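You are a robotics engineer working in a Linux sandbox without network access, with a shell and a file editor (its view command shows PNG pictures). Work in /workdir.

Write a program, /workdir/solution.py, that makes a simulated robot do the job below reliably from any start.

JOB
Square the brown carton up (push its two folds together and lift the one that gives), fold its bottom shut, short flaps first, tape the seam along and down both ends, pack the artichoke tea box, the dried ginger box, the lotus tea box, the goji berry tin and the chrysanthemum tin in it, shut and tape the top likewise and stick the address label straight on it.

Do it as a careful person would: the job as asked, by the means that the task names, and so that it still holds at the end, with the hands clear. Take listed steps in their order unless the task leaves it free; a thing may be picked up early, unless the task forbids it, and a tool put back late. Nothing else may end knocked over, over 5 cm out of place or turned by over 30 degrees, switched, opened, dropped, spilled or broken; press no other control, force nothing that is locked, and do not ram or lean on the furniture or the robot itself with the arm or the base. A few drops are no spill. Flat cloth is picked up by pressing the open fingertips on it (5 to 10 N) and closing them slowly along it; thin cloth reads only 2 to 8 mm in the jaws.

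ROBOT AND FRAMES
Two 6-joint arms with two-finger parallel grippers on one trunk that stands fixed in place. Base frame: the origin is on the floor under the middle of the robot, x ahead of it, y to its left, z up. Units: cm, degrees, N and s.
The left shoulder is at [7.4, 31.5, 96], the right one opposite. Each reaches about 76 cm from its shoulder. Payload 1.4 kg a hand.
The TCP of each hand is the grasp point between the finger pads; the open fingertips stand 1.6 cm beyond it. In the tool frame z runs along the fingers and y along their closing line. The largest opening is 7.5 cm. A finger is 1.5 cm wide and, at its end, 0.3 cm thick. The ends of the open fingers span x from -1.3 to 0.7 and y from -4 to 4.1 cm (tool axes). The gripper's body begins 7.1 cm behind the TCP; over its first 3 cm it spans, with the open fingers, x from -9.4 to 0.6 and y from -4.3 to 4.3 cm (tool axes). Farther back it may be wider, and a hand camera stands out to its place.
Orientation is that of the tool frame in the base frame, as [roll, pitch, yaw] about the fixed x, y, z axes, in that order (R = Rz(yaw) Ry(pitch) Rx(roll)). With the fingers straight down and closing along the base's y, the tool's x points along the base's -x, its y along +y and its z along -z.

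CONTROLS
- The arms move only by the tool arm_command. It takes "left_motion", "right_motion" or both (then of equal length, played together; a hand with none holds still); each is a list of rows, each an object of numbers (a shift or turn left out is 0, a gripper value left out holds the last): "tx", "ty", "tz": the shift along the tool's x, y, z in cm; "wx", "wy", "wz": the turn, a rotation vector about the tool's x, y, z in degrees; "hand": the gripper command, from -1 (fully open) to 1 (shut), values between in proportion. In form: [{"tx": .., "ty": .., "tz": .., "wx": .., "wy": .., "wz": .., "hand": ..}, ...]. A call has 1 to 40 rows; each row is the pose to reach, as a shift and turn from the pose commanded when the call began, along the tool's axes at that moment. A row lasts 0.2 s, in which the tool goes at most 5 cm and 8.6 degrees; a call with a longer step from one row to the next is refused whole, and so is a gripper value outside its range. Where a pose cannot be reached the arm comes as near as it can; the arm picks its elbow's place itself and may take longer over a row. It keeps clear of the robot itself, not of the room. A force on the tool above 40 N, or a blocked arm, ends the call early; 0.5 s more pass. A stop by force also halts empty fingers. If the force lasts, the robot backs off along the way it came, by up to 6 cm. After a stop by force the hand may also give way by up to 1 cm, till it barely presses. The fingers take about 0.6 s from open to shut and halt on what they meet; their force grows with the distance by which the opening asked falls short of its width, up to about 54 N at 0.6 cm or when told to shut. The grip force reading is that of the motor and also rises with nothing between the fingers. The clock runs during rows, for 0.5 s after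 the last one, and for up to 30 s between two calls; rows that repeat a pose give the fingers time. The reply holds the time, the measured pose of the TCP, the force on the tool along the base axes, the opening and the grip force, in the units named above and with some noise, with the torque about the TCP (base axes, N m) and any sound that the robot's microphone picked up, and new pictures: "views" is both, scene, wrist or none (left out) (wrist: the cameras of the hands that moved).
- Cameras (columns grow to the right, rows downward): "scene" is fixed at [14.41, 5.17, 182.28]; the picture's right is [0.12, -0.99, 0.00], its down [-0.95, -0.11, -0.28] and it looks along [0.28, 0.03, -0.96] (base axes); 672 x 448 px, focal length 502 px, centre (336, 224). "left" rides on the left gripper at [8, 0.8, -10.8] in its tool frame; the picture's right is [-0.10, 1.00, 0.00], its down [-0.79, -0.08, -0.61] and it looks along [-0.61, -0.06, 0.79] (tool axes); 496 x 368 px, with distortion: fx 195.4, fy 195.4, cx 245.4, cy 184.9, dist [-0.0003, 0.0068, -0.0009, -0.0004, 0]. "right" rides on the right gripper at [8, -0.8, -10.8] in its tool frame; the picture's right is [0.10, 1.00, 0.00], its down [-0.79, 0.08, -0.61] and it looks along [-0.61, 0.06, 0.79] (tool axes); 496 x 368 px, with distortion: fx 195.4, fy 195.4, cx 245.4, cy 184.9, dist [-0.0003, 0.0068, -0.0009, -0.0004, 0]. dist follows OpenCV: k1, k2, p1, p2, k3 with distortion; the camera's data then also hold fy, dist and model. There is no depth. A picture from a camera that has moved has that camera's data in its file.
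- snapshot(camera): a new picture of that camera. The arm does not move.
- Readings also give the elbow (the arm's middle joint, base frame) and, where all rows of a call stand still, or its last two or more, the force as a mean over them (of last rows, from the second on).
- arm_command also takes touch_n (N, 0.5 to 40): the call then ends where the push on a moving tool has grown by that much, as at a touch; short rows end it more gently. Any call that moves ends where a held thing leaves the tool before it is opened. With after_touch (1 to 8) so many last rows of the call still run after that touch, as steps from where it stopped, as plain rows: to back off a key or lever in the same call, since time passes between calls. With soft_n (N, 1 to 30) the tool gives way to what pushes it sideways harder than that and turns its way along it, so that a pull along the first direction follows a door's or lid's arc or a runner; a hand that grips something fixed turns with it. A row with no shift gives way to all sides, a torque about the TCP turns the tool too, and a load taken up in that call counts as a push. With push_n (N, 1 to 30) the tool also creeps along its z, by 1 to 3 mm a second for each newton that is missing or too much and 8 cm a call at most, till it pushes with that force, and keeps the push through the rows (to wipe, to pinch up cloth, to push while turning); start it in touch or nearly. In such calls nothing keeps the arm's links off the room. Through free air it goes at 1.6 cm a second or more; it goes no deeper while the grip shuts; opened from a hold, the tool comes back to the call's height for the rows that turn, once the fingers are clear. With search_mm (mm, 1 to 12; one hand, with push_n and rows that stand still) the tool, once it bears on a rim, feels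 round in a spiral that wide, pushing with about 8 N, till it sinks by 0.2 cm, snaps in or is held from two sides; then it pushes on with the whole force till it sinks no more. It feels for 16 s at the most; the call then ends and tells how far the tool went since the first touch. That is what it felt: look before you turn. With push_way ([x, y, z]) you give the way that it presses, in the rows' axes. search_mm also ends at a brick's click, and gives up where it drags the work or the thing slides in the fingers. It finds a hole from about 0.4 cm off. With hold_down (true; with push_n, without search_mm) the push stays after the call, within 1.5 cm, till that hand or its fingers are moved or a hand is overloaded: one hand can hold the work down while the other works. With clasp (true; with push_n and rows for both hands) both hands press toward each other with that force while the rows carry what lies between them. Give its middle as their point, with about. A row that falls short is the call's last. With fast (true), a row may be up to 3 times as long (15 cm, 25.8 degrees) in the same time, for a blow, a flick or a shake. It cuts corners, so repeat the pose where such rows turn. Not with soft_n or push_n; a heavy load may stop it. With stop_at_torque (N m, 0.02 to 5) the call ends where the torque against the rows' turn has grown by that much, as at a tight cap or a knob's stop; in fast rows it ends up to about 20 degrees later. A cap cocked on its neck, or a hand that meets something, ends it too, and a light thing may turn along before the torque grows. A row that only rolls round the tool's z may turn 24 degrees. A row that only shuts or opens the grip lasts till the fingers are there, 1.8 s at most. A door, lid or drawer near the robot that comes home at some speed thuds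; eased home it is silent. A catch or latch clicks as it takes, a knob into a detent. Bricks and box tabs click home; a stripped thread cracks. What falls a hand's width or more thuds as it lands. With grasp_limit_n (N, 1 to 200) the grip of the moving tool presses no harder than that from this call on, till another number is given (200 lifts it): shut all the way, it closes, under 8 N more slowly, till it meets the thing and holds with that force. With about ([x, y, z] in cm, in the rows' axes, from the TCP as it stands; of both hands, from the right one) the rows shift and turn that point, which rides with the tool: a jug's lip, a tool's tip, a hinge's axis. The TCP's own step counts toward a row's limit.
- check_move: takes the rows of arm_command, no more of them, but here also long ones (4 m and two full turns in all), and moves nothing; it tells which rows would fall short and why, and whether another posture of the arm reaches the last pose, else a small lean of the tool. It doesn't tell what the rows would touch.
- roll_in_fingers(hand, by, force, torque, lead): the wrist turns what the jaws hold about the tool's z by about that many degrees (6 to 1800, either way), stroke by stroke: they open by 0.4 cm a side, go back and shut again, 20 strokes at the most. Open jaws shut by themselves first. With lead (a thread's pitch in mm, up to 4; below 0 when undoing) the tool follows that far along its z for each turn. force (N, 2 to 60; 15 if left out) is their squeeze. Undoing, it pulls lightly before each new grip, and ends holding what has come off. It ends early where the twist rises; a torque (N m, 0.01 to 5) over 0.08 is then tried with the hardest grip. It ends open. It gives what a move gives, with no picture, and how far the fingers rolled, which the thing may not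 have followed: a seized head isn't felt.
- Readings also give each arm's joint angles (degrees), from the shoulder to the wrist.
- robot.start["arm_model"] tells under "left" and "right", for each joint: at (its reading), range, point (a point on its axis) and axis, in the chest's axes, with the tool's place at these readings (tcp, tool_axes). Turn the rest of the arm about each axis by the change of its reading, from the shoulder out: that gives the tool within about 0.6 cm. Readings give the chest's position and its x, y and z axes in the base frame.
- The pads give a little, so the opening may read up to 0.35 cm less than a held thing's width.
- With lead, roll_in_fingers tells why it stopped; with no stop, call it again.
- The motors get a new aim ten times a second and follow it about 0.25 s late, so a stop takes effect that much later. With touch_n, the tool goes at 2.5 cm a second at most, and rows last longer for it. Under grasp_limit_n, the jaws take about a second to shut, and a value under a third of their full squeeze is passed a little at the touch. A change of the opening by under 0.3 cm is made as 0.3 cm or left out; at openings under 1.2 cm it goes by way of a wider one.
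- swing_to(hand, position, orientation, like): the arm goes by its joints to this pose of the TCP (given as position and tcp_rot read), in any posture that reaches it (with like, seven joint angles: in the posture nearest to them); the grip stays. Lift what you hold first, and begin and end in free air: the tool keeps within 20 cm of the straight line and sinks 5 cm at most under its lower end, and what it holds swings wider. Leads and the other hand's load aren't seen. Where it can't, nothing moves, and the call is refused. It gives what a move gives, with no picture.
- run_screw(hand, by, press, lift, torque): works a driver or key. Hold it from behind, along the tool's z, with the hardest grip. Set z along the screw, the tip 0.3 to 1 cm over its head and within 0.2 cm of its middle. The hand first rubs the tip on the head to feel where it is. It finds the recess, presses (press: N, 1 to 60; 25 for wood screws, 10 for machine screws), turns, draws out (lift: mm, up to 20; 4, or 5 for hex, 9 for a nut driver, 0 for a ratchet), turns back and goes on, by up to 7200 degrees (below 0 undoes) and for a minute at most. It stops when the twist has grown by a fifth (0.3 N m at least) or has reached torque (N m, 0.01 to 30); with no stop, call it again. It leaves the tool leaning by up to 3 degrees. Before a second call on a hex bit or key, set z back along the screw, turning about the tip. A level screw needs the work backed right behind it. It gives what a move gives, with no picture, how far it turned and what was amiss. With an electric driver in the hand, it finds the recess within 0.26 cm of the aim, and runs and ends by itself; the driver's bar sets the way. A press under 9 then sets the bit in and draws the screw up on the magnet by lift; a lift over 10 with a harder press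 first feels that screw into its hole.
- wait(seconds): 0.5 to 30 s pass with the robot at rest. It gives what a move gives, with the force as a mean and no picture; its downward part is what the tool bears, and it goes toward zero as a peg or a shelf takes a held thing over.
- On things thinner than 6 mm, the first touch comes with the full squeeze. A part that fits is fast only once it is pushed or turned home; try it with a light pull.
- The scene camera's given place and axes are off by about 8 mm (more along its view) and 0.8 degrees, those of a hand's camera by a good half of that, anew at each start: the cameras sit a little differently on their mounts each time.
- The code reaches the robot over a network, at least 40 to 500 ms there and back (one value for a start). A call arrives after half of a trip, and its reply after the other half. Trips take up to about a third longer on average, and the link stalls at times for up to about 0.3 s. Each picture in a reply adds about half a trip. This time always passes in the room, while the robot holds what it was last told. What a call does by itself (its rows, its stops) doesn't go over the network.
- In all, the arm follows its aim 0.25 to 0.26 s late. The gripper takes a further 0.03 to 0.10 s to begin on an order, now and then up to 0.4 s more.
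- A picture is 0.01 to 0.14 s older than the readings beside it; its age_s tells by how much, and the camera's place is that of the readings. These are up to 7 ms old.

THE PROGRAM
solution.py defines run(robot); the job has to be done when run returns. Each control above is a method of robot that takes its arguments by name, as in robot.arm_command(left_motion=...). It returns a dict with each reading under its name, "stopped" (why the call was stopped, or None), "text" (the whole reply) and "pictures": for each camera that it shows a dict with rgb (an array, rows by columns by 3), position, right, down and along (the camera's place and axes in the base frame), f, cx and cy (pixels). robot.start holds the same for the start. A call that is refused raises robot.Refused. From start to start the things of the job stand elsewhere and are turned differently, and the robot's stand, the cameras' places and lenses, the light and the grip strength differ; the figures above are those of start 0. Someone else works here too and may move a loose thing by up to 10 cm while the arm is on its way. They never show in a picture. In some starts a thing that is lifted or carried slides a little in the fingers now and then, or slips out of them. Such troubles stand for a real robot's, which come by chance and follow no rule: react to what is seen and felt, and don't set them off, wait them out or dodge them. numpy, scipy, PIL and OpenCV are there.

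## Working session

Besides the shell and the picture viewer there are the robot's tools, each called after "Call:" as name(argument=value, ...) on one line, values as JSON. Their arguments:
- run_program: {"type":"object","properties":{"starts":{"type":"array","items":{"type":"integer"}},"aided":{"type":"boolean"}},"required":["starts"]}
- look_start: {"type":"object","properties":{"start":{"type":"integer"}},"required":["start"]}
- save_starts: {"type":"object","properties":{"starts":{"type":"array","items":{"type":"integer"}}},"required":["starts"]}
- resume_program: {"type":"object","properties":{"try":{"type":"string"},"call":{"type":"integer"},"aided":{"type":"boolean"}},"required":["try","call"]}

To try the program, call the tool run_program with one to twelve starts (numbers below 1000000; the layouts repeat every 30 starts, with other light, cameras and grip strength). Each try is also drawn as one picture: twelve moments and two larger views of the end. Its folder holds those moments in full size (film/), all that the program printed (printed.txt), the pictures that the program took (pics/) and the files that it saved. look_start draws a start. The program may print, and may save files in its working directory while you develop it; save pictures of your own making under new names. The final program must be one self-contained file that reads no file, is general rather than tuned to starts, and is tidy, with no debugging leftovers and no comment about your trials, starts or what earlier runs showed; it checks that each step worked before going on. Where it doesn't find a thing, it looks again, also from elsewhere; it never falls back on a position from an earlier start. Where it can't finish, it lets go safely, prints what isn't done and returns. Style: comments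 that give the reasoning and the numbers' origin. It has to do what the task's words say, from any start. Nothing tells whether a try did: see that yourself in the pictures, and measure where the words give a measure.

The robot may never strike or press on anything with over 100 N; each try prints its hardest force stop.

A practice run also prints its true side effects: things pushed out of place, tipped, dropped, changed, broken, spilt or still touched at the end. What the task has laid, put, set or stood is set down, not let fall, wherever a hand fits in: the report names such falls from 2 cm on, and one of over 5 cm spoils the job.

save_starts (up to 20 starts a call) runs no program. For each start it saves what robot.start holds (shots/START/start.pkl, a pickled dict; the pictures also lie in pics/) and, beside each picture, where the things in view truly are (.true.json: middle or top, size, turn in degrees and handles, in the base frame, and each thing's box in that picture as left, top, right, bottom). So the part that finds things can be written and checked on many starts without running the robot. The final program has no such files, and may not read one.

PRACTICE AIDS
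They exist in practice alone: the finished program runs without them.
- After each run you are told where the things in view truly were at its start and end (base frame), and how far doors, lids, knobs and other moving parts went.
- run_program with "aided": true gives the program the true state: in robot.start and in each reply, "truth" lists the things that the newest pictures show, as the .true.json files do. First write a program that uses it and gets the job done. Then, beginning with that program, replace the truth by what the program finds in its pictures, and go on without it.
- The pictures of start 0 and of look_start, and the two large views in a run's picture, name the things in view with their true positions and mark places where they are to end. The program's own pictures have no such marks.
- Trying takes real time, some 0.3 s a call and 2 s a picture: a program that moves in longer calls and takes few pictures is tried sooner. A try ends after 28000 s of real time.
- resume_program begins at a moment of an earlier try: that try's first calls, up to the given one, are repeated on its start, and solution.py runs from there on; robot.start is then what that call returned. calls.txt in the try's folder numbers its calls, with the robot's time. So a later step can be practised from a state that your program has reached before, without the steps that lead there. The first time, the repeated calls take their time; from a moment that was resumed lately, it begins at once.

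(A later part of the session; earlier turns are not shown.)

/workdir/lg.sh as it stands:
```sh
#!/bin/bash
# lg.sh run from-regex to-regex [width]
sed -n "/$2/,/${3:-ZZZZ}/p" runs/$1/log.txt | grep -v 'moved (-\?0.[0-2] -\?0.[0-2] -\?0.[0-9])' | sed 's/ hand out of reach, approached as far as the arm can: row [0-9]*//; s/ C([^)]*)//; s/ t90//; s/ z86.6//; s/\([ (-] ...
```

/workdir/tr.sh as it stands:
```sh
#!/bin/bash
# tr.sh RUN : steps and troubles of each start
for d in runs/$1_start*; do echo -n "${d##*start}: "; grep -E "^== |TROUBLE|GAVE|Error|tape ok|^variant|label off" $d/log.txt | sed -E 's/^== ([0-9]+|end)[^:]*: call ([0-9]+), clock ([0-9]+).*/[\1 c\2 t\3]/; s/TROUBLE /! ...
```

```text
truly, at the start (base frame, cm): brown carton middle [41.8, 1.0, 74.2], turned -90.0 degrees; artichoke tea box middle [60.0, 31.5, 76.8], turned -90.0 degrees; brown carton inside top [37.3, 1.0, 81.8], turned -90.0 degrees; dried ginger box middle [52.6, 31.5, 76.8], turned -90.0 degrees; lotus tea box middle [45.2, 31.5, 76.8], turned -90.0 degrees; goji berry tin middle [57.8, 20.7, 76.8], turned -90.0 degrees; chrysanthemum tin middle [47.8, 20.7, 76.8], turned -90.0 degrees; address label middle [52.7, -31.5, 81.5], turned -90.0 degrees; brown carton back bottom flap middle [32.9, -14.0, 75.1], turned to 0.0 degrees (shut 90.0, open 0.0); brown carton front bottom flap middle [32.9, 1.0, 74.2], turned to 0.0 degrees (shut 90.0, open 0.0); brown carton left bottom flap middle [33.3, 4.5, 74.8], turned to 0.0 degrees (shut 90.0, open 0.0); brown carton back wall middle [41.8, -14.0, 75.1], turned to 178.0 degrees (shut 90.0, open 0.0); brown carton left wall middle [41.8, 4.5, 74.8], turned to 2.0 degrees (shut 90.0, open 0.0); brown carton back top flap middle [50.7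, -14.0, 75.1], turned to 0.0 degrees (shut 90.0, open 0.0); brown carton front top flap middle [50.7, 1.0, 74.2], turned to 0.0 degrees (shut 90.0, open 0.0); brown carton left top flap middle [50.3, 4.5, 74.8], turned to 0.0 degrees (shut 90.0, open 0.0)
truly, at the end (base frame, cm): brown carton middle [35.7, -7.1, 74.2], turned -91.0 degrees; artichoke tea box middle [60.0, 31.5, 76.8], turned -90.0 degrees; brown carton inside top [31.2, -7.0, 81.8], turned -91.0 degrees; dried ginger box middle [52.6, 31.5, 76.8], turned -90.0 degrees; lotus tea box middle [45.2, 31.5, 76.8], turned -90.0 degrees; goji berry tin middle [57.8, 20.7, 76.8], turned -90.0 degrees; chrysanthemum tin middle [47.8, 20.7, 76.8], turned -90.0 degrees; address label middle [52.7, -31.5, 81.5], turned -90.0 degrees; red tape gun middle [34.3, 29.0, 76.9], turned -90.0 degrees; brown carton right bottom flap middle [27.0, -25.5, 74.4], turned to 0.0 degrees (shut 90.0, open 0.0); brown carton right wall middle [35.5, -25.6, 74.4], turned to 2.0 degrees (shut 90.0, open 0.0); brown carton back bottom flap middle [26.6, -21.9, 75.1], turned to 0.0 degrees (shut 90.0, open 0.0); brown carton back wall middle [35.5, -22.1, 75.1], turned to 178.0 degrees (shut 90.0, open 0.0); brown carton right top flap middle [43.9, -25.7, 74.4], turned to -0.0 degrees (shut 90.0, open 0.0); brown carton back top flap middle [44.4, -22.2, 75.1], turned to 0.4 degrees (shut 90.0, open 0.0); label feeder middle [55.3, -31.5, 77.7], turned -90.0 degrees
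truly, parts that move: brown carton back bottom flap turns from 90 (shut) to 0 (open) degrees: 0 at the start, 0 to 0 on the way, 0 at the end; brown carton front bottom flap turns from 90 (shut) to 0 (open) degrees: 0 at the start, 0 to 0 on the way, 0 at the end; brown carton left bottom flap turns from 90 (shut) to 0 (open) degrees: 0 at the start, 0 to 0 on the way, 0 at the end; brown carton back wall turns from 90 (shut) to 0 (open) degrees: 178 at the start, 178 to 178 on the way, 178 at the end; brown carton left wall turns from 90 (shut) to 0 (open) degrees: 2 at the start, 2 to 2 on the way, 2 at the end; brown carton back top flap turns from 90 (shut) to 0 (open) degrees: 0 at the start, -0.2 to 0.5 on the way, 0.4 at the end; brown carton front top flap turns from 90 (shut) to 0 (open) degrees: 0 at the start, 0 to 0 on the way, 0 at the end; brown carton left top flap turns from 90 (shut) to 0 (open) degrees: 0 at the start, 0 to 0.4 on the way, 0.3 at the end

start 97: the program ran to its end; ended at 821 s after 459 calls; force stops 0; side effects: none; picture: runs/039_start97/film.png
truly, at the start (base frame, cm): brown carton middle [31.1, 0.5, 74.2], turned -84.0 degrees; artichoke tea box middle [55.0, 31.5, 76.8], turned -90.0 degrees; brown carton inside top [26.6, 0.0, 81.8], turned -84.0 degrees; dried ginger box middle [47.6, 31.5, 76.8], turned -90.0 degrees; lotus tea box middle [40.2, 31.5, 76.8], turned -90.0 degrees; goji berry tin middle [52.8, 20.7, 76.8], turned -90.0 degrees; chrysanthemum tin middle [42.8, 20.7, 76.8], turned -90.0 degrees; address label middle [41.8, -35.3, 81.5], turned -66.0 degrees; brown carton left wall middle [30.7, 4.0, 74.8], turned to 2.0 degrees (shut 90.0, open 0.0); brown carton left bottom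 flap middle [22.3, 3.1, 74.8], turned to 0.0 degrees (shut 90.0, open 0.0); brown carton front bottom flap middle [22.2, -0.5, 74.2], turned to 0.0 degrees (shut 90.0, open 0.0); brown carton back wall middle [32.6, -14.4, 75.1], turned to 178.0 degrees (shut 90.0, open 0.0); brown carton back bottom flap middle [23.8, -15.4, 75.1], turned to 0.0 degrees (shut 90.0, open 0.0); brown carton left top flap middle [39.2, 4.9, 74.8], turned to 0.0 degrees (shut 90.0, open 0.0); brown carton front top flap middle [39.9, 1.4, 74.2], turned to 0.0 degrees (shut 90.0, open 0.0); red tape gun middle [28.5, 29.1, 76.9], turned -89.0 degrees
truly, at the end (base frame, cm): brown carton middle [49.1, -1.5, 79.2], turned -116.0 degrees; address label middle [45.6, 0.9, 84.5], turned -29.0 degrees; red tape gun middle [29.5, 29.9, 76.9], turned -89.0 degrees; label feeder middle [44.2, -34.3, 77.7], turned -67.0 degrees; herb order board middle [47.8, 26.6, 74.4], turned -91.0 degrees; brown carton left top flap middle [45.4, 8.7, 83.9], turned to 90.0 degrees (shut 90.0, open 0.0); brown carton right wall middle [37.3, -8.0, 79.2], turned to 91.0 degrees (shut 90.0, open 0.0); brown carton right top flap middle [39.1, -4.6, 83.9], turned to 90.0 degrees (shut 90.0, open 0.0); brown carton left wall middle [47.1, 12.1, 79.2], turned to 91.0 degrees (shut 90.0, open 0.0); brown carton back top flap middle [38.8, 3.9, 84.3], turned to 90.2 degrees (shut 90.0, open 0.0); brown carton back wall middle [35.4, 5.5, 79.2], turned to 89.0 degrees (shut 90.0, open 0.0); water cooler cool paddle middle [54.4, 59.5, 80.1], turned to -0.0 degrees (shut 0.0, open 22.0); brown carton front top flap middle [45.7, 0.2, 84.3], turned to 90.3 degrees (shut 90.0, open 0.0)
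truly, parts that move: brown carton left wall turns from 90 (shut) to 0 (open) degrees: 2 at the start, 2 to 135 on the way, 91 at the end; brown carton left bottom flap turns from 90 (shut) to 0 (open) degrees: 0 at the start, 0 to 131.4 on the way, 89.7 at the end; brown carton front bottom flap turns from 90 (shut) to 0 (open) degrees: 0 at the start, 0 to 90.3 on the way, 90 at the end; brown carton back wall turns from 90 (shut) to 0 (open) degrees: 178 at the start, 45 to 178 on the way, 89 at the end; brown carton back bottom flap turns from 90 (shut) to 0 (open) degrees: 0 at the start, -20.3 to 90.3 on the way, 90 at the end; brown carton left top flap turns from 90 (shut) to 0 (open) degrees: 0 at the start, -3.8 to 125.5 on the way, 90 at the end; brown carton front top flap turns from 90 (shut) to 0 (open) degrees: 0 at the start, -17 to 90.3 on the way, 90.3 at the end; brown carton back top flap turns from 90 (shut) to 0 (open) degrees: 0 at the start, -1.1 to 90.3 on the way, 90.2 at the end

start 98: the program ran to its end; ended at 1090 s after 642 calls; force stops 0; side effects: none; picture: runs/039_start98/film.png
truly, at the start (base frame, cm): brown carton middle [46.8, 6.0, 74.2], turned -90.0 degrees; artichoke tea box middle [65.0, 36.5, 76.8], turned -90.0 degrees; brown carton inside top [42.3, 6.0, 81.8], turned -90.0 degrees; dried ginger box middle [57.6, 36.5, 76.8], turned -90.0 degrees; lotus tea box middle [50.2, 36.5, 76.8], turned -90.0 degrees; goji berry tin middle [62.8, 25.7, 76.8], turned -90.0 degrees; chrysanthemum tin middle [52.8, 25.7, 76.8], turned -90.0 degrees; address label middle [56.0, -27.0, 81.5], turned -74.0 degrees; brown carton right bottom flap middle [38.3, -12.5, 74.4], turned to -0.0 degrees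 (shut 90.0, open 0.0); label feeder middle [58.5, -26.3, 77.7], turned -74.0 degrees; brown carton back bottom flap middle [37.9, -9.0, 75.1], turned to 0.0 degrees (shut 90.0, open 0.0); brown carton right wall middle [46.8, -12.5, 74.4], turned to 2.0 degrees (shut 90.0, open 0.0); red tape gun middle [39.3, 34.0, 76.9], turned -90.0 degrees; brown carton back wall middle [46.8, -9.0, 75.1], turned to 178.0 degrees (shut 90.0, open 0.0); brown carton back top flap middle [55.7, -9.0, 75.1], turned to 0.0 degrees (shut 90.0, open 0.0)
truly, at the end (base frame, cm): brown carton middle [50.0, 0.9, 79.2], turned -125.0 degrees; address label middle [46.3, 3.9, 84.5], turned -34.0 degrees; red tape gun middle [39.6, 33.5, 76.9], turned -89.0 degrees; brown carton back top flap middle [40.4, 7.4, 84.3], turned to 90.2 degrees (shut 90.0, open 0.0); brown carton back wall middle [37.3, 9.6, 79.2], turned to 90.6 degrees (shut 90.0, open 0.0); brown carton left top flap middle [47.9, 11.3, 83.9], turned to 90.0 degrees (shut 90.0, open 0.0); brown carton left wall middle [50.0, 14.4, 79.2], turned to 89.4 degrees (shut 90.0, open 0.0); brown carton right wall middle [37.2, -3.9, 79.2], turned to 89.4 degrees (shut 90.0, open 0.0); label feeder middle [58.5, -26.3, 77.7], turned -74.0 degrees; brown carton right top flap middle [39.4, -0.8, 83.9], turned to 90.0 degrees (shut 90.0, open 0.0); herb order board middle [57.8, 31.5, 74.4], turned -90.0 degrees; brown carton front top flap middle [46.8, 3.1, 84.3], turned to 90.3 degrees (shut 90.0, open 0.0)
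truly, parts that move: brown carton right bottom flap turns from 90 (shut) to 0 (open) degrees: -0 at the start, -0 to 130.5 on the way, 89.8 at the end; brown carton back bottom flap turns from 90 (shut) to 0 (open) degrees: 0 at the start, -20.6 to 90.3 on the way, 90 at the end; brown carton right wall turns from 90 (shut) to 0 (open) degrees: 2 at the start, 2 to 135 on the way, 89.4 at the end; brown carton back wall turns from 90 (shut) to 0 (open) degrees: 178 at the start, 45 to 178 on the way, 90.6 at the end; brown carton back top flap turns from 90 (shut) to 0 (open) degrees: 0 at the start, -1 to 90.3 on the way, 90.2 at the end; brown carton left bottom flap turns from 90 (shut) to 0 (open) degrees: 0 at the start, 0 to 124.2 on the way, 89.7 at the end; brown carton front bottom flap turns from 90 (shut) to 0 (open) degrees: 0 at the start, -0.7 to 90.3 on the way, 90 at the end; brown carton left wall turns from 90 (shut) to 0 (open) degrees: 2 at the start, 2 to 117.4 on the way, 89.4 at the end

start 100: the program ran to its end; ended at 924 s after 520 calls; force stops 0; side effects: none; picture: runs/039_start100/film.png
truly, at the start (base frame, cm): brown carton middle [46.8, 6.0, 74.2], turned -90.0 degrees; artichoke tea box middle [65.0, 36.5, 76.8], turned -90.0 degrees; brown carton inside top [42.3, 6.0, 81.8], turned -90.0 degrees; dried ginger box middle [57.6, 36.5, 76.8], turned -90.0 degrees; lotus tea box middle [50.2, 36.5, 76.8], turned -90.0 degrees; goji berry tin middle [62.8, 25.7, 76.8], turned -90.0 degrees; chrysanthemum tin middle [52.8, 25.7, 76.8], turned -90.0 degrees; address label middle [57.7, -26.5, 81.5], turned -90.0 degrees; brown carton back bottom flap middle [37.9, -9.0, 75.1], turned to 0.0 degrees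 (shut 90.0, open 0.0); brown carton front bottom flap middle [37.9, 6.0, 74.2], turned to 0.0 degrees (shut 90.0, open 0.0); brown carton left bottom flap middle [38.3, 9.5, 74.8], turned to 0.0 degrees (shut 90.0, open 0.0); brown carton back wall middle [46.8, -9.0, 75.1], turned to 178.0 degrees (shut 90.0, open 0.0); brown carton left wall middle [46.8, 9.5, 74.8], turned to 2.0 degrees (shut 90.0, open 0.0); brown carton back top flap middle [55.7, -9.0, 75.1], turned to 0.0 degrees (shut 90.0, open 0.0); red tape gun middle [39.3, 34.0, 76.9], turned -90.0 degrees; brown carton front top flap middle [55.7, 6.0, 74.2], turned to 0.0 degrees (shut 90.0, open 0.0)
truly, at the end (base frame, cm): brown carton middle [49.6, -0.1, 79.2], turned -125.0 degrees; address label middle [46.1, 2.8, 84.5], turned -36.0 degrees; red tape gun middle [39.7, 34.3, 76.9], turned -90.0 degrees; brown carton back top flap middle [40.5, 7.1, 84.3], turned to 90.2 degrees (shut 90.0, open 0.0); brown carton back wall middle [37.4, 9.3, 79.2], turned to 87.6 degrees (shut 90.0, open 0.0); brown carton left top flap middle [47.6, 10.7, 83.9], turned to 90.0 degrees (shut 90.0, open 0.0); brown carton left wall middle [49.9, 13.7, 79.2], turned to 92.4 degrees (shut 90.0, open 0.0); brown carton right wall middle [37.0, -4.5, 79.2], turned to 92.4 degrees (shut 90.0, open 0.0); brown carton right top flap middle [39.4, -1.5, 83.9], turned to 90.0 degrees (shut 90.0, open 0.0); herb order board middle [57.8, 31.5, 74.4], turned -90.0 degrees; label feeder middle [60.3, -26.5, 77.7], turned -90.0 degrees; brown carton front top flap middle [46.4, 2.1, 84.3], turned to 90.3 degrees (shut 90.0, open 0.0)
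truly, parts that move: brown carton back bottom flap turns from 90 (shut) to 0 (open) degrees: 0 at the start, -19.3 to 90.3 on the way, 90 at the end; brown carton front bottom flap turns from 90 (shut) to 0 (open) degrees: 0 at the start, -0.4 to 90.3 on the way, 90 at the end; brown carton left bottom flap turns from 90 (shut) to 0 (open) degrees: 0 at the start, -1.2 to 125.2 on the way, 89.7 at the end; brown carton back wall turns from 90 (shut) to 0 (open) degrees: 178 at the start, 45 to 178 on the way, 87.6 at the end; brown carton left wall turns from 90 (shut) to 0 (open) degrees: 2 at the start, 2 to 95 on the way, 92.4 at the end; brown carton back top flap turns from 90 (shut) to 0 (open) degrees: 0 at the start, -1 to 90.3 on the way, 90.2 at the end; brown carton front top flap turns from 90 (shut) to 0 (open) degrees: 0 at the start, -16.7 to 90.3 on the way, 90.3 at the end; brown carton right bottom flap turns from 90 (shut) to 0 (open) degrees: -0 at the start, -0 to 132.4 on the way, 89.7 at the end

start 102: the program ran to its end; ended at 871 s after 494 calls; force stops 0; side effects: none; picture: runs/039_start102/film.png
truly, at the start (base frame, cm): brown carton middle [46.8, 1.0, 74.2], turned -90.0 degrees; artichoke tea box middle [65.0, 31.5, 76.8], turned -90.0 degrees; brown carton inside top [42.3, 1.0, 81.8], turned -90.0 degrees; dried ginger box middle [57.6, 31.5, 76.8], turned -90.0 degrees; lotus tea box middle [50.2, 31.5, 76.8], turned -90.0 degrees; goji berry tin middle [62.8, 20.7, 76.8], turned -90.0 degrees; chrysanthemum tin middle [52.8, 20.7, 76.8], turned -90.0 degrees; address label middle [57.5, -30.8, 81.5], turned -84.0 degrees; brown carton right bottom flap middle [38.3, -17.5, 74.4], turned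 to -0.0 degrees (shut 90.0, open 0.0); brown carton back bottom flap middle [37.9, -14.0, 75.1], turned to 0.0 degrees (shut 90.0, open 0.0); brown carton right wall middle [46.8, -17.5, 74.4], turned to 2.0 degrees (shut 90.0, open 0.0); label feeder middle [60.1, -30.6, 77.7], turned -84.0 degrees; red tape gun middle [39.3, 29.0, 76.9], turned -90.0 degrees; brown carton back wall middle [46.8, -13.9, 75.1], turned to 178.0 degrees (shut 90.0, open 0.0); water cooler cool paddle middle [64.4, 59.5, 80.1], turned to -0.0 degrees (shut 0.0, open 22.0); brown carton back top flap middle [55.7, -13.9, 75.1], turned to 0.0 degrees (shut 90.0, open 0.0)
truly, at the end (base frame, cm): brown carton middle [47.9, -4.9, 79.2], turned -128.0 degrees; address label middle [44.3, -1.8, 84.5], turned -38.0 degrees; red tape gun middle [39.8, 29.5, 76.9], turned -89.0 degrees; brown carton right wall middle [35.1, -8.7, 79.2], turned to 92.2 degrees (shut 90.0, open 0.0); brown carton right top flap middle [37.6, -5.8, 83.9], turned to 90.0 degrees (shut 90.0, open 0.0); brown carton back wall middle [36.2, 5.0, 79.2], turned to 87.8 degrees (shut 90.0, open 0.0); brown carton back top flap middle [39.2, 2.7, 84.3], turned to 90.2 degrees (shut 90.0, open 0.0); brown carton left top flap middle [46.5, 6.0, 83.9], turned to 90.0 degrees (shut 90.0, open 0.0); brown carton left wall middle [49.0, 8.9, 79.2], turned to 92.2 degrees (shut 90.0, open 0.0); herb order board middle [57.8, 26.5, 74.4], turned -90.0 degrees; label feeder middle [60.1, -30.6, 77.7], turned -84.0 degrees; brown carton front top flap middle [44.9, -2.5, 84.3], turned to 90.3 degrees (shut 90.0, open 0.0)
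truly, parts that move: brown carton right bottom flap turns from 90 (shut) to 0 (open) degrees: -0 at the start, -0 to 136.1 on the way, 89.7 at the end; brown carton back bottom flap turns from 90 (shut) to 0 (open) degrees: 0 at the start, -21.4 to 90.3 on the way, 90 at the end; brown carton right wall turns from 90 (shut) to 0 (open) degrees: 2 at the start, 2 to 135 on the way, 92.2 at the end; brown carton back wall turns from 90 (shut) to 0 (open) degrees: 178 at the start, 45 to 178 on the way, 87.8 at the end; water cooler cool paddle turns from 0 (shut) to 22 (open) degrees: -0 at the start, -0 to -0 on the way, -0 at the end; brown carton back top flap turns from 90 (shut) to 0 (open) degrees: 0 at the start, -0.9 to 90.3 on the way, 90.2 at the end; brown carton left bottom flap turns from 90 (shut) to 0 (open) degrees: 0 at the start, 0 to 126.1 on the way, 89.7 at the end; brown carton left wall turns from 90 (shut) to 0 (open) degrees: 2 at the start, 2 to 96.2 on the way, 92.2 at the end

start 104: the program ran to its end; ended at 1303 s after 597 calls; force stops 0; side effects: hp label is still touched; picture: runs/039_start104/film.png
truly, at the start (base frame, cm): brown carton middle [41.4, 4.5, 74.2], turned -88.0 degrees; artichoke tea box middle [65.0, 36.5, 76.8], turned -90.0 degrees; brown carton inside top [36.9, 4.4, 81.8], turned -88.0 degrees; dried ginger box middle [57.6, 36.5, 76.8], turned -90.0 degrees; lotus tea box middle [50.2, 36.5, 76.8], turned -90.0 degrees; goji berry tin middle [62.8, 25.7, 76.8], turned -90.0 degrees; chrysanthemum tin middle [52.8, 25.7, 76.8], turned -90.0 degrees; address label middle [55.2, -31.3, 81.5], turned -78.0 degrees; red tape gun middle [39.3, 34.0, 76.9], turned -90.0 degrees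; brown carton back bottom flap middle [33.1, -10.8, 75.1], turned to 0.0 degrees (shut 90.0, open 0.0); brown carton front bottom flap middle [32.5, 4.2, 74.2], turned to 0.0 degrees (shut 90.0, open 0.0); brown carton left bottom flap middle [32.8, 7.7, 74.8], turned to 0.0 degrees (shut 90.0, open 0.0); brown carton back wall middle [42.0, -10.4, 75.1], turned to 178.0 degrees (shut 90.0, open 0.0); brown carton left wall middle [41.3, 8.0, 74.8], turned to 2.0 degrees (shut 90.0, open 0.0); herb order board middle [57.8, 31.5, 74.4], turned -90.0 degrees; brown carton back top flap middle [50.8, -10.1, 75.1], turned to 0.0 degrees (shut 90.0, open 0.0)
truly, at the end (base frame, cm): brown carton middle [49.9, 1.5, 79.2], turned -124.0 degrees; address label middle [50.8, -32.0, 88.0], turned -78.0 degrees; label feeder middle [57.8, -30.7, 77.7], turned -78.0 degrees; red tape gun middle [39.6, 34.7, 76.9], turned -89.0 degrees; blue napkin middle [75.1, -37.8, 75.8], its own corners [[79.7, -37.8, 74.1], [79.7, -45.5, 76.3], [68.4, -31.6, 74.1], [77.3, -28.6, 74.1]], 19% lying open; brown carton right wall middle [37.3, -3.3, 79.2], turned to 90.5 degrees (shut 90.0, open 0.0); brown carton right top flap middle [39.5, -0.2, 83.9], turned to 90.0 degrees (shut 90.0, open 0.0); brown carton back top flap middle [40.5, 8.1, 84.3], turned to 90.2 degrees (shut 90.0, open 0.0); brown carton back wall middle [37.3, 10.3, 79.2], turned to 89.5 degrees (shut 90.0, open 0.0); brown carton left top flap middle [47.7, 12.0, 83.9], turned to 90.0 degrees (shut 90.0, open 0.0); brown carton front top flap middle [46.8, 3.6, 84.3], turned to 90.3 degrees (shut 90.0, open 0.0); brown carton left wall middle [49.9, 15.1, 79.2], turned to 90.5 degrees (shut 90.0, open 0.0); herb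 order board middle [57.8, 31.5, 74.4], turned -90.0 degrees; brown carton left bottom flap middle [47.7, 12.0, 74.5], turned to 89.7 degrees (shut 90.0, open 0.0); carton leaflet middle [77.4, -3.8, 87.3], turned -92.0 degrees
truly, parts that move: brown carton back bottom flap turns from 90 (shut) to 0 (open) degrees: 0 at the start, -20.9 to 90.3 on the way, 90 at the end; brown carton front bottom flap turns from 90 (shut) to 0 (open) degrees: 0 at the start, -1 to 90.3 on the way, 90 at the end; brown carton left bottom flap turns from 90 (shut) to 0 (open) degrees: 0 at the start, 0 to 126.4 on the way, 89.7 at the end; brown carton back wall turns from 90 (shut) to 0 (open) degrees: 178 at the start, 45 to 178 on the way, 89.5 at the end; brown carton left wall turns from 90 (shut) to 0 (open) degrees: 2 at the start, 2 to 135 on the way, 90.5 at the end; brown carton back top flap turns from 90 (shut) to 0 (open) degrees: 0 at the start, -2.2 to 90.3 on the way, 90.2 at the end; brown carton right bottom flap turns from 90 (shut) to 0 (open) degrees: -0 at the start, -0 to 131.6 on the way, 89.7 at the end; brown carton right wall turns from 90 (shut) to 0 (open) degrees: 2 at the start, 2 to 135 on the way, 90.5 at the end

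start 105: the program ran to its end; ended at 908 s after 476 calls; force stops 0; side effects: none; picture: runs/039_start105/film.png
truly, at the start (base frame, cm): brown carton middle [39.7, 0.4, 74.2], turned -84.0 degrees; artichoke tea box middle [60.0, 31.5, 76.8], turned -90.0 degrees; brown carton inside top [35.2, -0.1, 81.8], turned -84.0 degrees; dried ginger box middle [52.6, 31.5, 76.8], turned -90.0 degrees; lotus tea box middle [45.2, 31.5, 76.8], turned -90.0 degrees; goji berry tin middle [57.8, 20.7, 76.8], turned -90.0 degrees; chrysanthemum tin middle [47.8, 20.7, 76.8], turned -90.0 degrees; address label middle [47.9, -36.7, 81.5], turned -66.0 degrees; label feeder middle [50.2, -35.7, 77.7], turned -66.0 degrees; brown carton right bottom flap middle [33.2, -18.9, 74.4], turned to -0.0 degrees (shut 90.0, open 0.0); brown carton back bottom flap middle [32.4, -15.5, 75.1], turned to 0.0 degrees (shut 90.0, open 0.0); brown carton right wall middle [41.6, -18.1, 74.4], turned to 2.0 degrees (shut 90.0, open 0.0); brown carton back wall middle [41.3, -14.5, 75.1], turned to 178.0 degrees (shut 90.0, open 0.0); red tape gun middle [34.4, 29.2, 76.9], turned -90.0 degrees; brown carton back top flap middle [50.1, -13.6, 75.1], turned to 0.0 degrees (shut 90.0, open 0.0); water cooler cool paddle middle [59.4, 59.5, 80.1], turned to -0.0 degrees (shut 0.0, open 22.0)
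truly, at the end (base frame, cm): brown carton middle [48.6, -0.9, 79.2], turned -123.0 degrees; address label middle [45.0, 1.8, 84.5], turned -33.0 degrees; red tape gun middle [35.2, 29.5, 76.9], turned -90.0 degrees; label feeder middle [50.2, -35.7, 77.7], turned -66.0 degrees; brown carton left top flap middle [46.1, 9.4, 83.9], turned to 90.0 degrees (shut 90.0, open 0.0); brown carton back top flap middle [38.9, 5.2, 84.3], turned to 90.2 degrees (shut 90.0, open 0.0); brown carton back wall middle [35.6, 7.3, 79.2], turned to 90.4 degrees (shut 90.0, open 0.0); brown carton left wall middle [48.2, 12.6, 79.2], turned to 89.6 degrees (shut 90.0, open 0.0); herb order board middle [52.8, 26.5, 74.4], turned -90.0 degrees; brown carton right wall middle [36.1, -6.2, 79.2], turned to 89.6 degrees (shut 90.0, open 0.0); brown carton right top flap middle [38.1, -3.0, 83.9], turned to 90.0 degrees (shut 90.0, open 0.0); brown carton front top flap middle [45.4, 1.1, 84.3], turned to 90.3 degrees (shut 90.0, open 0.0)
truly, parts that move: brown carton right bottom flap turns from 90 (shut) to 0 (open) degrees: -0 at the start, -0 to 132.4 on the way, 89.7 at the end; brown carton back bottom flap turns from 90 (shut) to 0 (open) degrees: 0 at the start, -21.9 to 90.3 on the way, 90 at the end; brown carton right wall turns from 90 (shut) to 0 (open) degrees: 2 at the start, 2 to 135 on the way, 89.6 at the end; brown carton back wall turns from 90 (shut) to 0 (open) degrees: 178 at the start, 45 to 178 on the way, 90.4 at the end; brown carton back top flap turns from 90 (shut) to 0 (open) degrees: 0 at the start, -0.6 to 90.3 on the way, 90.2 at the end; water cooler cool paddle turns from 0 (shut) to 22 (open) degrees: -0 at the start, -0 to -0 on the way, -0 at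 the end; brown carton left wall turns from 90 (shut) to 0 (open) degrees: 2 at the start, 2 to 119.8 on the way, 89.6 at the end; brown carton left top flap turns from 90 (shut) to 0 (open) degrees: 0 at the start, -1.5 to 126 on the way, 90 at the end

start 109: the program ran to its end; ended at 903 s after 583 calls; force stops 0; side effects: none; picture: runs/039_start109/film.png
truly, at the start (base frame, cm): brown carton middle [41.6, 0.0, 74.2], turned -81.0 degrees; artichoke tea box middle [65.1, 30.7, 76.8], turned -88.0 degrees; brown carton inside top [37.2, -0.7, 81.8], turned -81.0 degrees; dried ginger box middle [57.7, 30.4, 76.8], turned -88.0 degrees; lotus tea box middle [50.3, 30.1, 76.8], turned -88.0 degrees; goji berry tin middle [63.3, 19.8, 76.8], turned -88.0 degrees; chrysanthemum tin middle [53.3, 19.4, 76.8], turned -88.0 degrees; address label middle [52.9, -33.4, 81.5], turned -113.0 degrees; brown carton right bottom flap middle [36.1, -19.6, 74.4], turned to -0.0 degrees (shut 90.0, open 0.0); label feeder middle [55.3, -34.4, 77.7], turned -113.0 degrees; brown carton back bottom flap middle [35.1, -16.2, 75.1], turned to 0.0 degrees (shut 90.0, open 0.0); brown carton back wall middle [43.9, -14.8, 75.1], turned to 178.0 degrees (shut 90.0, open 0.0); red tape gun middle [38.8, 30.2, 76.9], turned -91.0 degrees; water cooler cool paddle middle [64.3, 59.5, 80.1], turned to -0.0 degrees (shut 0.0, open 22.0); water cooler cold paddle middle [64.3, 70.5, 80.1], turned to -0.0 degrees (shut 0.0, open 22.0); brown carton back top flap middle [52.7, -13.5, 75.1], turned to 0.0 degrees (shut 90.0, open 0.0)
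truly, at the end (base frame, cm): brown carton middle [48.4, -2.1, 79.2], turned -125.0 degrees; address label middle [44.8, 0.8, 84.5], turned -35.0 degrees; red tape gun middle [38.9, 30.7, 76.9], turned -90.0 degrees; label feeder middle [55.3, -34.4, 77.7], turned -113.0 degrees; brown carton right wall middle [35.6, -6.8, 79.2], turned to 89.7 degrees (shut 90.0, open 0.0); brown carton right top flap middle [37.8, -3.7, 83.9], turned to 90.0 degrees (shut 90.0, open 0.0); brown carton back wall middle [35.8, 6.7, 79.2], turned to 90.3 degrees (shut 90.0, open 0.0); brown carton back top flap middle [38.9, 4.5, 84.3], turned to 90.2 degrees (shut 90.0, open 0.0); brown carton left top flap middle [46.3, 8.3, 83.9], turned to 90.0 degrees (shut 90.0, open 0.0); brown carton left wall middle [48.5, 11.4, 79.2], turned to 89.7 degrees (shut 90.0, open 0.0); brown carton front top flap middle [45.3, 0.1, 84.3], turned to 90.3 degrees (shut 90.0, open 0.0); herb order board middle [58.1, 25.4, 74.4], turned -88.0 degrees
truly, parts that move: brown carton right bottom flap turns from 90 (shut) to 0 (open) degrees: -0 at the start, -0 to 129 on the way, 89.7 at the end; brown carton back bottom flap turns from 90 (shut) to 0 (open) degrees: 0 at the start, -21.4 to 90.3 on the way, 90 at the end; brown carton back wall turns from 90 (shut) to 0 (open) degrees: 178 at the start, 45 to 178 on the way, 90.3 at the end; water cooler cool paddle turns from 0 (shut) to 22 (open) degrees: -0 at the start, -0 to -0 on the way, -0 at the end; water cooler cold paddle turns from 0 (shut) to 22 (open) degrees: -0 at the start, -0 to -0 on the way, -0 at the end; brown carton back top flap turns from 90 (shut) to 0 (open) degrees: 0 at the start, -0.8 to 90.3 on the way, 90.2 at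 the end; brown carton left bottom flap turns from 90 (shut) to 0 (open) degrees: 0 at the start, 0 to 127.6 on the way, 89.7 at the end; brown carton right wall turns from 90 (shut) to 0 (open) degrees: 2 at the start, 2 to 135 on the way, 89.7 at the end

start 110: the program ran to its end; ended at 792 s after 469 calls; force stops 0; side effects: none; picture: runs/039_start110/film.png
truly, at the start (base frame, cm): brown carton middle [40.3, -2.7, 74.2], turned -88.0 degrees; artichoke tea box middle [60.0, 31.5, 76.8], turned -90.0 degrees; brown carton inside top [35.9, -2.8, 81.8], turned -88.0 degrees; dried ginger box middle [52.6, 31.5, 76.8], turned -90.0 degrees; lotus tea box middle [45.2, 31.5, 76.8], turned -90.0 degrees; goji berry tin middle [57.8, 20.7, 76.8], turned -90.0 degrees; chrysanthemum tin middle [47.8, 20.7, 76.8], turned -90.0 degrees; address label middle [49.8, -36.2, 81.5], turned -78.0 degrees; brown carton right bottom flap middle [32.5, -21.5, 74.4], turned to -0.0 degrees (shut 90.0, open 0.0); label feeder middle [52.3, -35.7, 77.7], turned -78.0 degrees; brown carton back bottom flap middle [32.0, -18.0, 75.1], turned to 0.0 degrees (shut 90.0, open 0.0); brown carton back wall middle [40.8, -17.7, 75.1], turned to 178.0 degrees (shut 90.0, open 0.0); water cooler cool paddle middle [59.4, 59.5, 80.1], turned to -0.0 degrees (shut 0.0, open 22.0); red tape gun middle [33.8, 29.0, 76.9], turned -89.0 degrees; water cooler cold paddle middle [59.4, 70.5, 80.1], turned to -0.0 degrees (shut 0.0, open 22.0); brown carton back top flap middle [49.7, -17.4, 75.1], turned to 0.0 degrees (shut 90.0, open 0.0)
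truly, at the end (base frame, cm): brown carton middle [48.1, -1.4, 79.2], turned -123.0 degrees; address label middle [44.3, 1.3, 84.5], turned -33.0 degrees; red tape gun middle [34.1, 29.4, 76.9], turned -88.0 degrees; label feeder middle [52.3, -35.7, 77.7], turned -78.0 degrees; brown carton right wall middle [35.6, -6.6, 79.2], turned to 89.8 degrees (shut 90.0, open 0.0); brown carton left top flap middle [45.7, 8.9, 83.9], turned to 90.0 degrees (shut 90.0, open 0.0); brown carton back top flap middle [38.5, 4.8, 84.3], turned to 90.2 degrees (shut 90.0, open 0.0); brown carton back wall middle [35.3, 6.9, 79.2], turned to 90.2 degrees (shut 90.0, open 0.0); brown carton right top flap middle [37.7, -3.4, 83.9], turned to 90.0 degrees (shut 90.0, open 0.0); herb order board middle [52.8, 26.5, 74.4], turned -90.0 degrees; brown carton left wall middle [47.8, 12.1, 79.2], turned to 89.8 degrees (shut 90.0, open 0.0); brown carton front top flap middle [44.9, 0.7, 84.3], turned to 90.3 degrees (shut 90.0, open 0.0)
truly, parts that move: brown carton right bottom flap turns from 90 (shut) to 0 (open) degrees: -0 at the start, -0 to 130.5 on the way, 89.7 at the end; brown carton back bottom flap turns from 90 (shut) to 0 (open) degrees: 0 at the start, -20.2 to 90.3 on the way, 90 at the end; brown carton back wall turns from 90 (shut) to 0 (open) degrees: 178 at the start, 45 to 178 on the way, 90.2 at the end; water cooler cool paddle turns from 0 (shut) to 22 (open) degrees: -0 at the start, -0 to -0 on the way, -0 at the end; water cooler cold paddle turns from 0 (shut) to 22 (open) degrees: -0 at the start, -0 to -0 on the way, -0 at the end; brown carton back top flap turns from 90 (shut) to 0 (open) degrees: 0 at the start, -0.9 to 90.3 on the way, 90.2 at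 the end; brown carton front bottom flap turns from 90 (shut) to 0 (open) degrees: 0 at the start, -0.1 to 90.3 on the way, 90 at the end; brown carton right wall turns from 90 (shut) to 0 (open) degrees: 2 at the start, 2 to 135 on the way, 89.8 at the end
```

```bash
cd /workdir; ./tr.sh 039 | sed -E 's/\[([0-9]+) c[0-9]+ t[0-9]+\]/\1/g' | cut -c1-260 | head -120
```

```text
100: 2 3 4 5 6 7 8 9 10 !goji berry tin has slipped out 11 12 13 14 15 label off 0.1 crooked 0.4 True [end c520 t924] 
102: 2 3 4 !roller has left its way 5 6 7 8 9 10 11 12 13 14 15 label off 0.1 crooked 0.0 True [end c494 t870] 
104: 2 3 4 !tape does not cover seam and both ends !tape does not cover seam and both ends !tape does not cover seam and both ends 5 6 7 8 9 10 11 12 13 !tape does not cover seam and both ends 14     if r.get('clock', 0) > globals().get('LIMIT', 1500): raise R
105: 0 !cannot find carton 1 2 3 4 5 6 7 8 9 10 11 12 13 14 15 label off 0.4 crooked 0.2 True [end c476 t907] 
108: 2 3 4 5 6 7 8 9 10 11 12 13 14 15 label off 0.4 crooked 0.0 True [end c470 t945] 
109: 2 3 !an arm cannot get where it has to go !an arm cannot get where it has to go !an arm cannot get where it has to go 4 5 6 7 8 9 10 11 12 13 14 15 label off 0.4 crooked 0.1 True [end c583 t903] 
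110: 2 3 4 5 6 7 8 9 10 11 12 13 14 15 !carton is not as expected label off 0.3 crooked 1.3 True [end c469 t792] 
91: 2 3 4 5 6 7 !lotus tea box has slipped out 8 9 !dried ginger box has slipped out 10 11 12 13 14 15 label off 0.2 crooked 2.5 True [end c518 t849] 
92: 2 3 4 !tape does not cover seam and both ends !roller has left its way !tape does not cover seam and both ends 5 6 7 8 9 10 11 12 13 14 15 label off 0.4 crooked 2.8 True [end c599 t1102] 
93: !carton is not as expected !carton is not as expected !carton is not as expected !carton is not as expected !carton is not as expected GAVE UP carton is not as expected clock 163 
97: 2 3 4 5 6 7 8 9 10 11 12 13 14 15 label off 0.6 crooked 3.0 True [end c459 t821] 
98: 2 3 4 5 6 7 8 9 10 11 12 13 !tape does not cover seam and both ends !tape does not cover seam and both ends !tape does not cover seam and both ends 14 15 label off 0.5 crooked 0.8 True [end c642 t1090] 
```

```bash
cd /workdir; ./lg.sh 039_start93 '== 1 ' | cut -c1-240 | head -90
```

```text
== 1 squaring the carton: call 6, clock 9, cpu 4.4
place (35.5 -6.2 -5.3) ease 2.4
10  see carton q0.00/0 0/6 NO q0.31 D(.1 4.4 -1.4) t0  (41.1 -11.2 -.2) sh1 f[0,0,0,0] D(.6 4.7 .2) t0 bw=178
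TROUBLE the carton is not as expected
16  see carton q0.52/268 0/6 (41.1 -11.5 -.6) sh3 f[3,8,5,1] D(.6 5.0 .6) t0 bw=178
place (34.7 -6.2 -3.5) ease 2.6
20  see carton q0.00/0 1/6 NO q0.23 D(.6 6.6 -.4) t0  (41.1 -11.5 -.6) sh3 f[3,8,5,1] D(.6 5.0 .6) t0 bw=178
TROUBLE the carton is not as expected
26  see carton q0.54/248 1/6 (40.9 -5.0 -.6) sh5 f[10,7,4,2] D(.9 -1.4 .6) t0 bw=178
place (36.9 -5.5 -8.1) ease 2.3
30  see carton q0.51/336 0/6 (41.4 -5.1 -.5) sh2 f[5,6,1,7] D(.4 -1.4 .5) t0 bw=178
36  see carton q0.56/360 0/6 (36.2 -6.5 1.4) sh3 f[3,0,3,5] D(.7 -1.4 .6) t0 bw=178
40  see carton q0.53/349 1/6 (36.4 -6.5 1.8) sh3 f[2,0,1,6] D(.5 -1.4 .2) t0 bw=178
46  see carton q0.54/342 0/6 (35.3 -7.3 4.7) sh3 f[3,0,2,7] D(.7 -1.4 1.3) t0 bw=178
50  see carton q0.60/345 1/6 (35.5 -7.3 5.5) sh3 f[1,0,2,4] D(.5 -1.4 .5) t0 bw=178
56  see carton q0.56/348 0/6 (34.8 -7.9 6.3) sh3 f[0,0,3,5] D(.7 -1.3 .7) t0 bw=178
60  see carton q0.61/341 1/6 (34.9 -7.7 7.0) sh3 f[2,0,2,5] D(.5 -1.5 .0) t0 bw=178
66  see carton q0.57/352 0/6 (35.1 -8.1 7.9) sh3 f[-1,-1,2,5] D(.6 -1.3 1.1) t0 bw=178
pitch 12 -1.2
70  see carton q0.00/0 0/6 NO q0.50 D(.5 -1.3 .5) t0  (35.1 -8.1 7.9) sh3 f[-1,-1,2,5] D(.6 -1.3 1.1) t0 bw=178
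TROUBLE the carton is not as expected
77  see carton q0.70/318  (35.1 -8.4 7.8) sh2 f[2,-1,4,4] D(.7 -1.0 1.2) t0 bw=178
place (35.4 -6.1 -4.8) ease 2.6
81  see carton q0.60/333 1/6 (35.3 -8.0 8.3) sh3 f[2,0,1,3] D(.4 -1.4 .7) t0 bw=178
87  see carton q0.64/373  (34.7 -13.4 -1.9) sh3 f[0,0,3,4] D(.9 -1.1 .9) t0 bw=178
pitch 12 1.9
91  see carton q0.00/0 1/6 NO q0.45 D(.9 -1.1 .9) t0  (34.7 -13.4 -1.9) sh3 f[0,0,3,4] D(.9 -1.1 .9) t0 bw=178
TROUBLE the carton is not as expected
97  see carton q0.73/319  (34.7 -13.6 -1.9) sh3 f[-1,-2,2,3] D(.9 -1.0 .9) t0 bw=178
place (33.4 -10.6 -.6) ease 2.8
pitch 12 1.9
101  see carton q0.00/0 1/6 NO q0.47 D(.7 -1.1 1.1) t0  (34.7 -13.6 -1.9) sh3 f[-1,-2,2,3] D(.9 -1.0 .9) t0 bw=178
TROUBLE the carton is not as expected
GAVE UP the carton is not as expected clock 163
```

```bash
cd /workdir; ls runs/039_start93/pics | head -50; head -20 runs/039_start93/log.txt | cut -c1-260; grep -n "def see_carton" -A75 src/g_job.py
```

```text
000_left.json
000_left.png
000_right.json
000_right.png
000_scene.json
000_scene.png
003_scene.json
003_scene.png
004_left.json
004_left.png
005_right.json
005_right.png
009_scene.json
009_scene.png
010_left.json
010_left.png
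011_right.json
011_right.png
012_scene.json
012_scene.png
015_scene.json
015_scene.png
016_left.json
016_left.png
017_right.json
017_right.png
020_scene.json
020_scene.png
021_left.json
021_left.png
022_right.json
022_right.png
023_scene.json
023_scene.png
026_scene.json
026_scene.png
027_left.json
027_left.png
028_right.json
028_right.png
031_scene.json
031_scene.png
032_left.json
032_left.png
033_right.json
033_right.png
038_scene.json
038_scene.png
039_left.json
039_left.png
== 0 finding the things: call 1, clock 1, cpu 0.0
missing []
5  see carton q0.51/265  (41.1 -11.2 -0.2) sh1 f[0,0,0,0] D(0.6 4.7 0.2) t0 bw=178
5  see tape g q0.72/136  (28.7 13.4 76.9 -90.3) D(0.7 1.5 0.0 0.3)
5  see addres q0.54/57  (52.0 -30.7 81.5 0.1) D(0.7 -0.8 0.0 -0.1)
5  see artich q0.64/46  (59.3 33.0 76.8 -89.6) D(0.7 -1.5 0.0 -0.4)
5  see dried  q0.58/53  (51.9 33.0 76.8 -90.7) D(0.7 -1.5 0.0 0.7)
5  see lotus  q0.61/54  (44.6 29.9 76.8 -88.6) D(0.6 1.6 0.0 -1.4)
5  see goji b q0.58/34  (57.1 22.1 76.8 -6.0) D(0.7 -1.4 0.0 -0.0)
5  see chrysa q0.47/17  (48.0 18.1 76.8 6.0) D(-0.2 2.6 0.0 0.0)
== 1 squaring the carton: call 6, clock 9, cpu 4.4
place (35.5 -6.2 -5.3) ease 2.4
10  see carton q0.00/0 0/6 NO q0.31 D(0.1 4.4 -1.4) t0  (41.1 -11.2 -0.2) sh1 f[0,0,0,0] D(0.6 4.7 0.2) t0 bw=178
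TROUBLE the carton is not as expected
16  see carton q0.52/268 0/6 (41.1 -11.5 -0.6) sh3 f[3,8,5,1] D(0.6 5.0 0.6) t0 bw=178
place (34.7 -6.2 -3.5) ease 2.6
20  see carton q0.00/0 1/6 NO q0.23 D(0.6 6.6 -0.4) t0  (41.1 -11.5 -0.6) sh3 f[3,8,5,1] D(0.6 5.0 0.6) t0 bw=178
TROUBLE the carton is not as expected
26  see carton q0.54/248 1/6 (40.9 -5.0 -0.6) sh5 f[10,7,4,2] D(0.9 -1.4 0.6) t0 bw=178
place (36.9 -5.5 -8.1) ease 2.3
```

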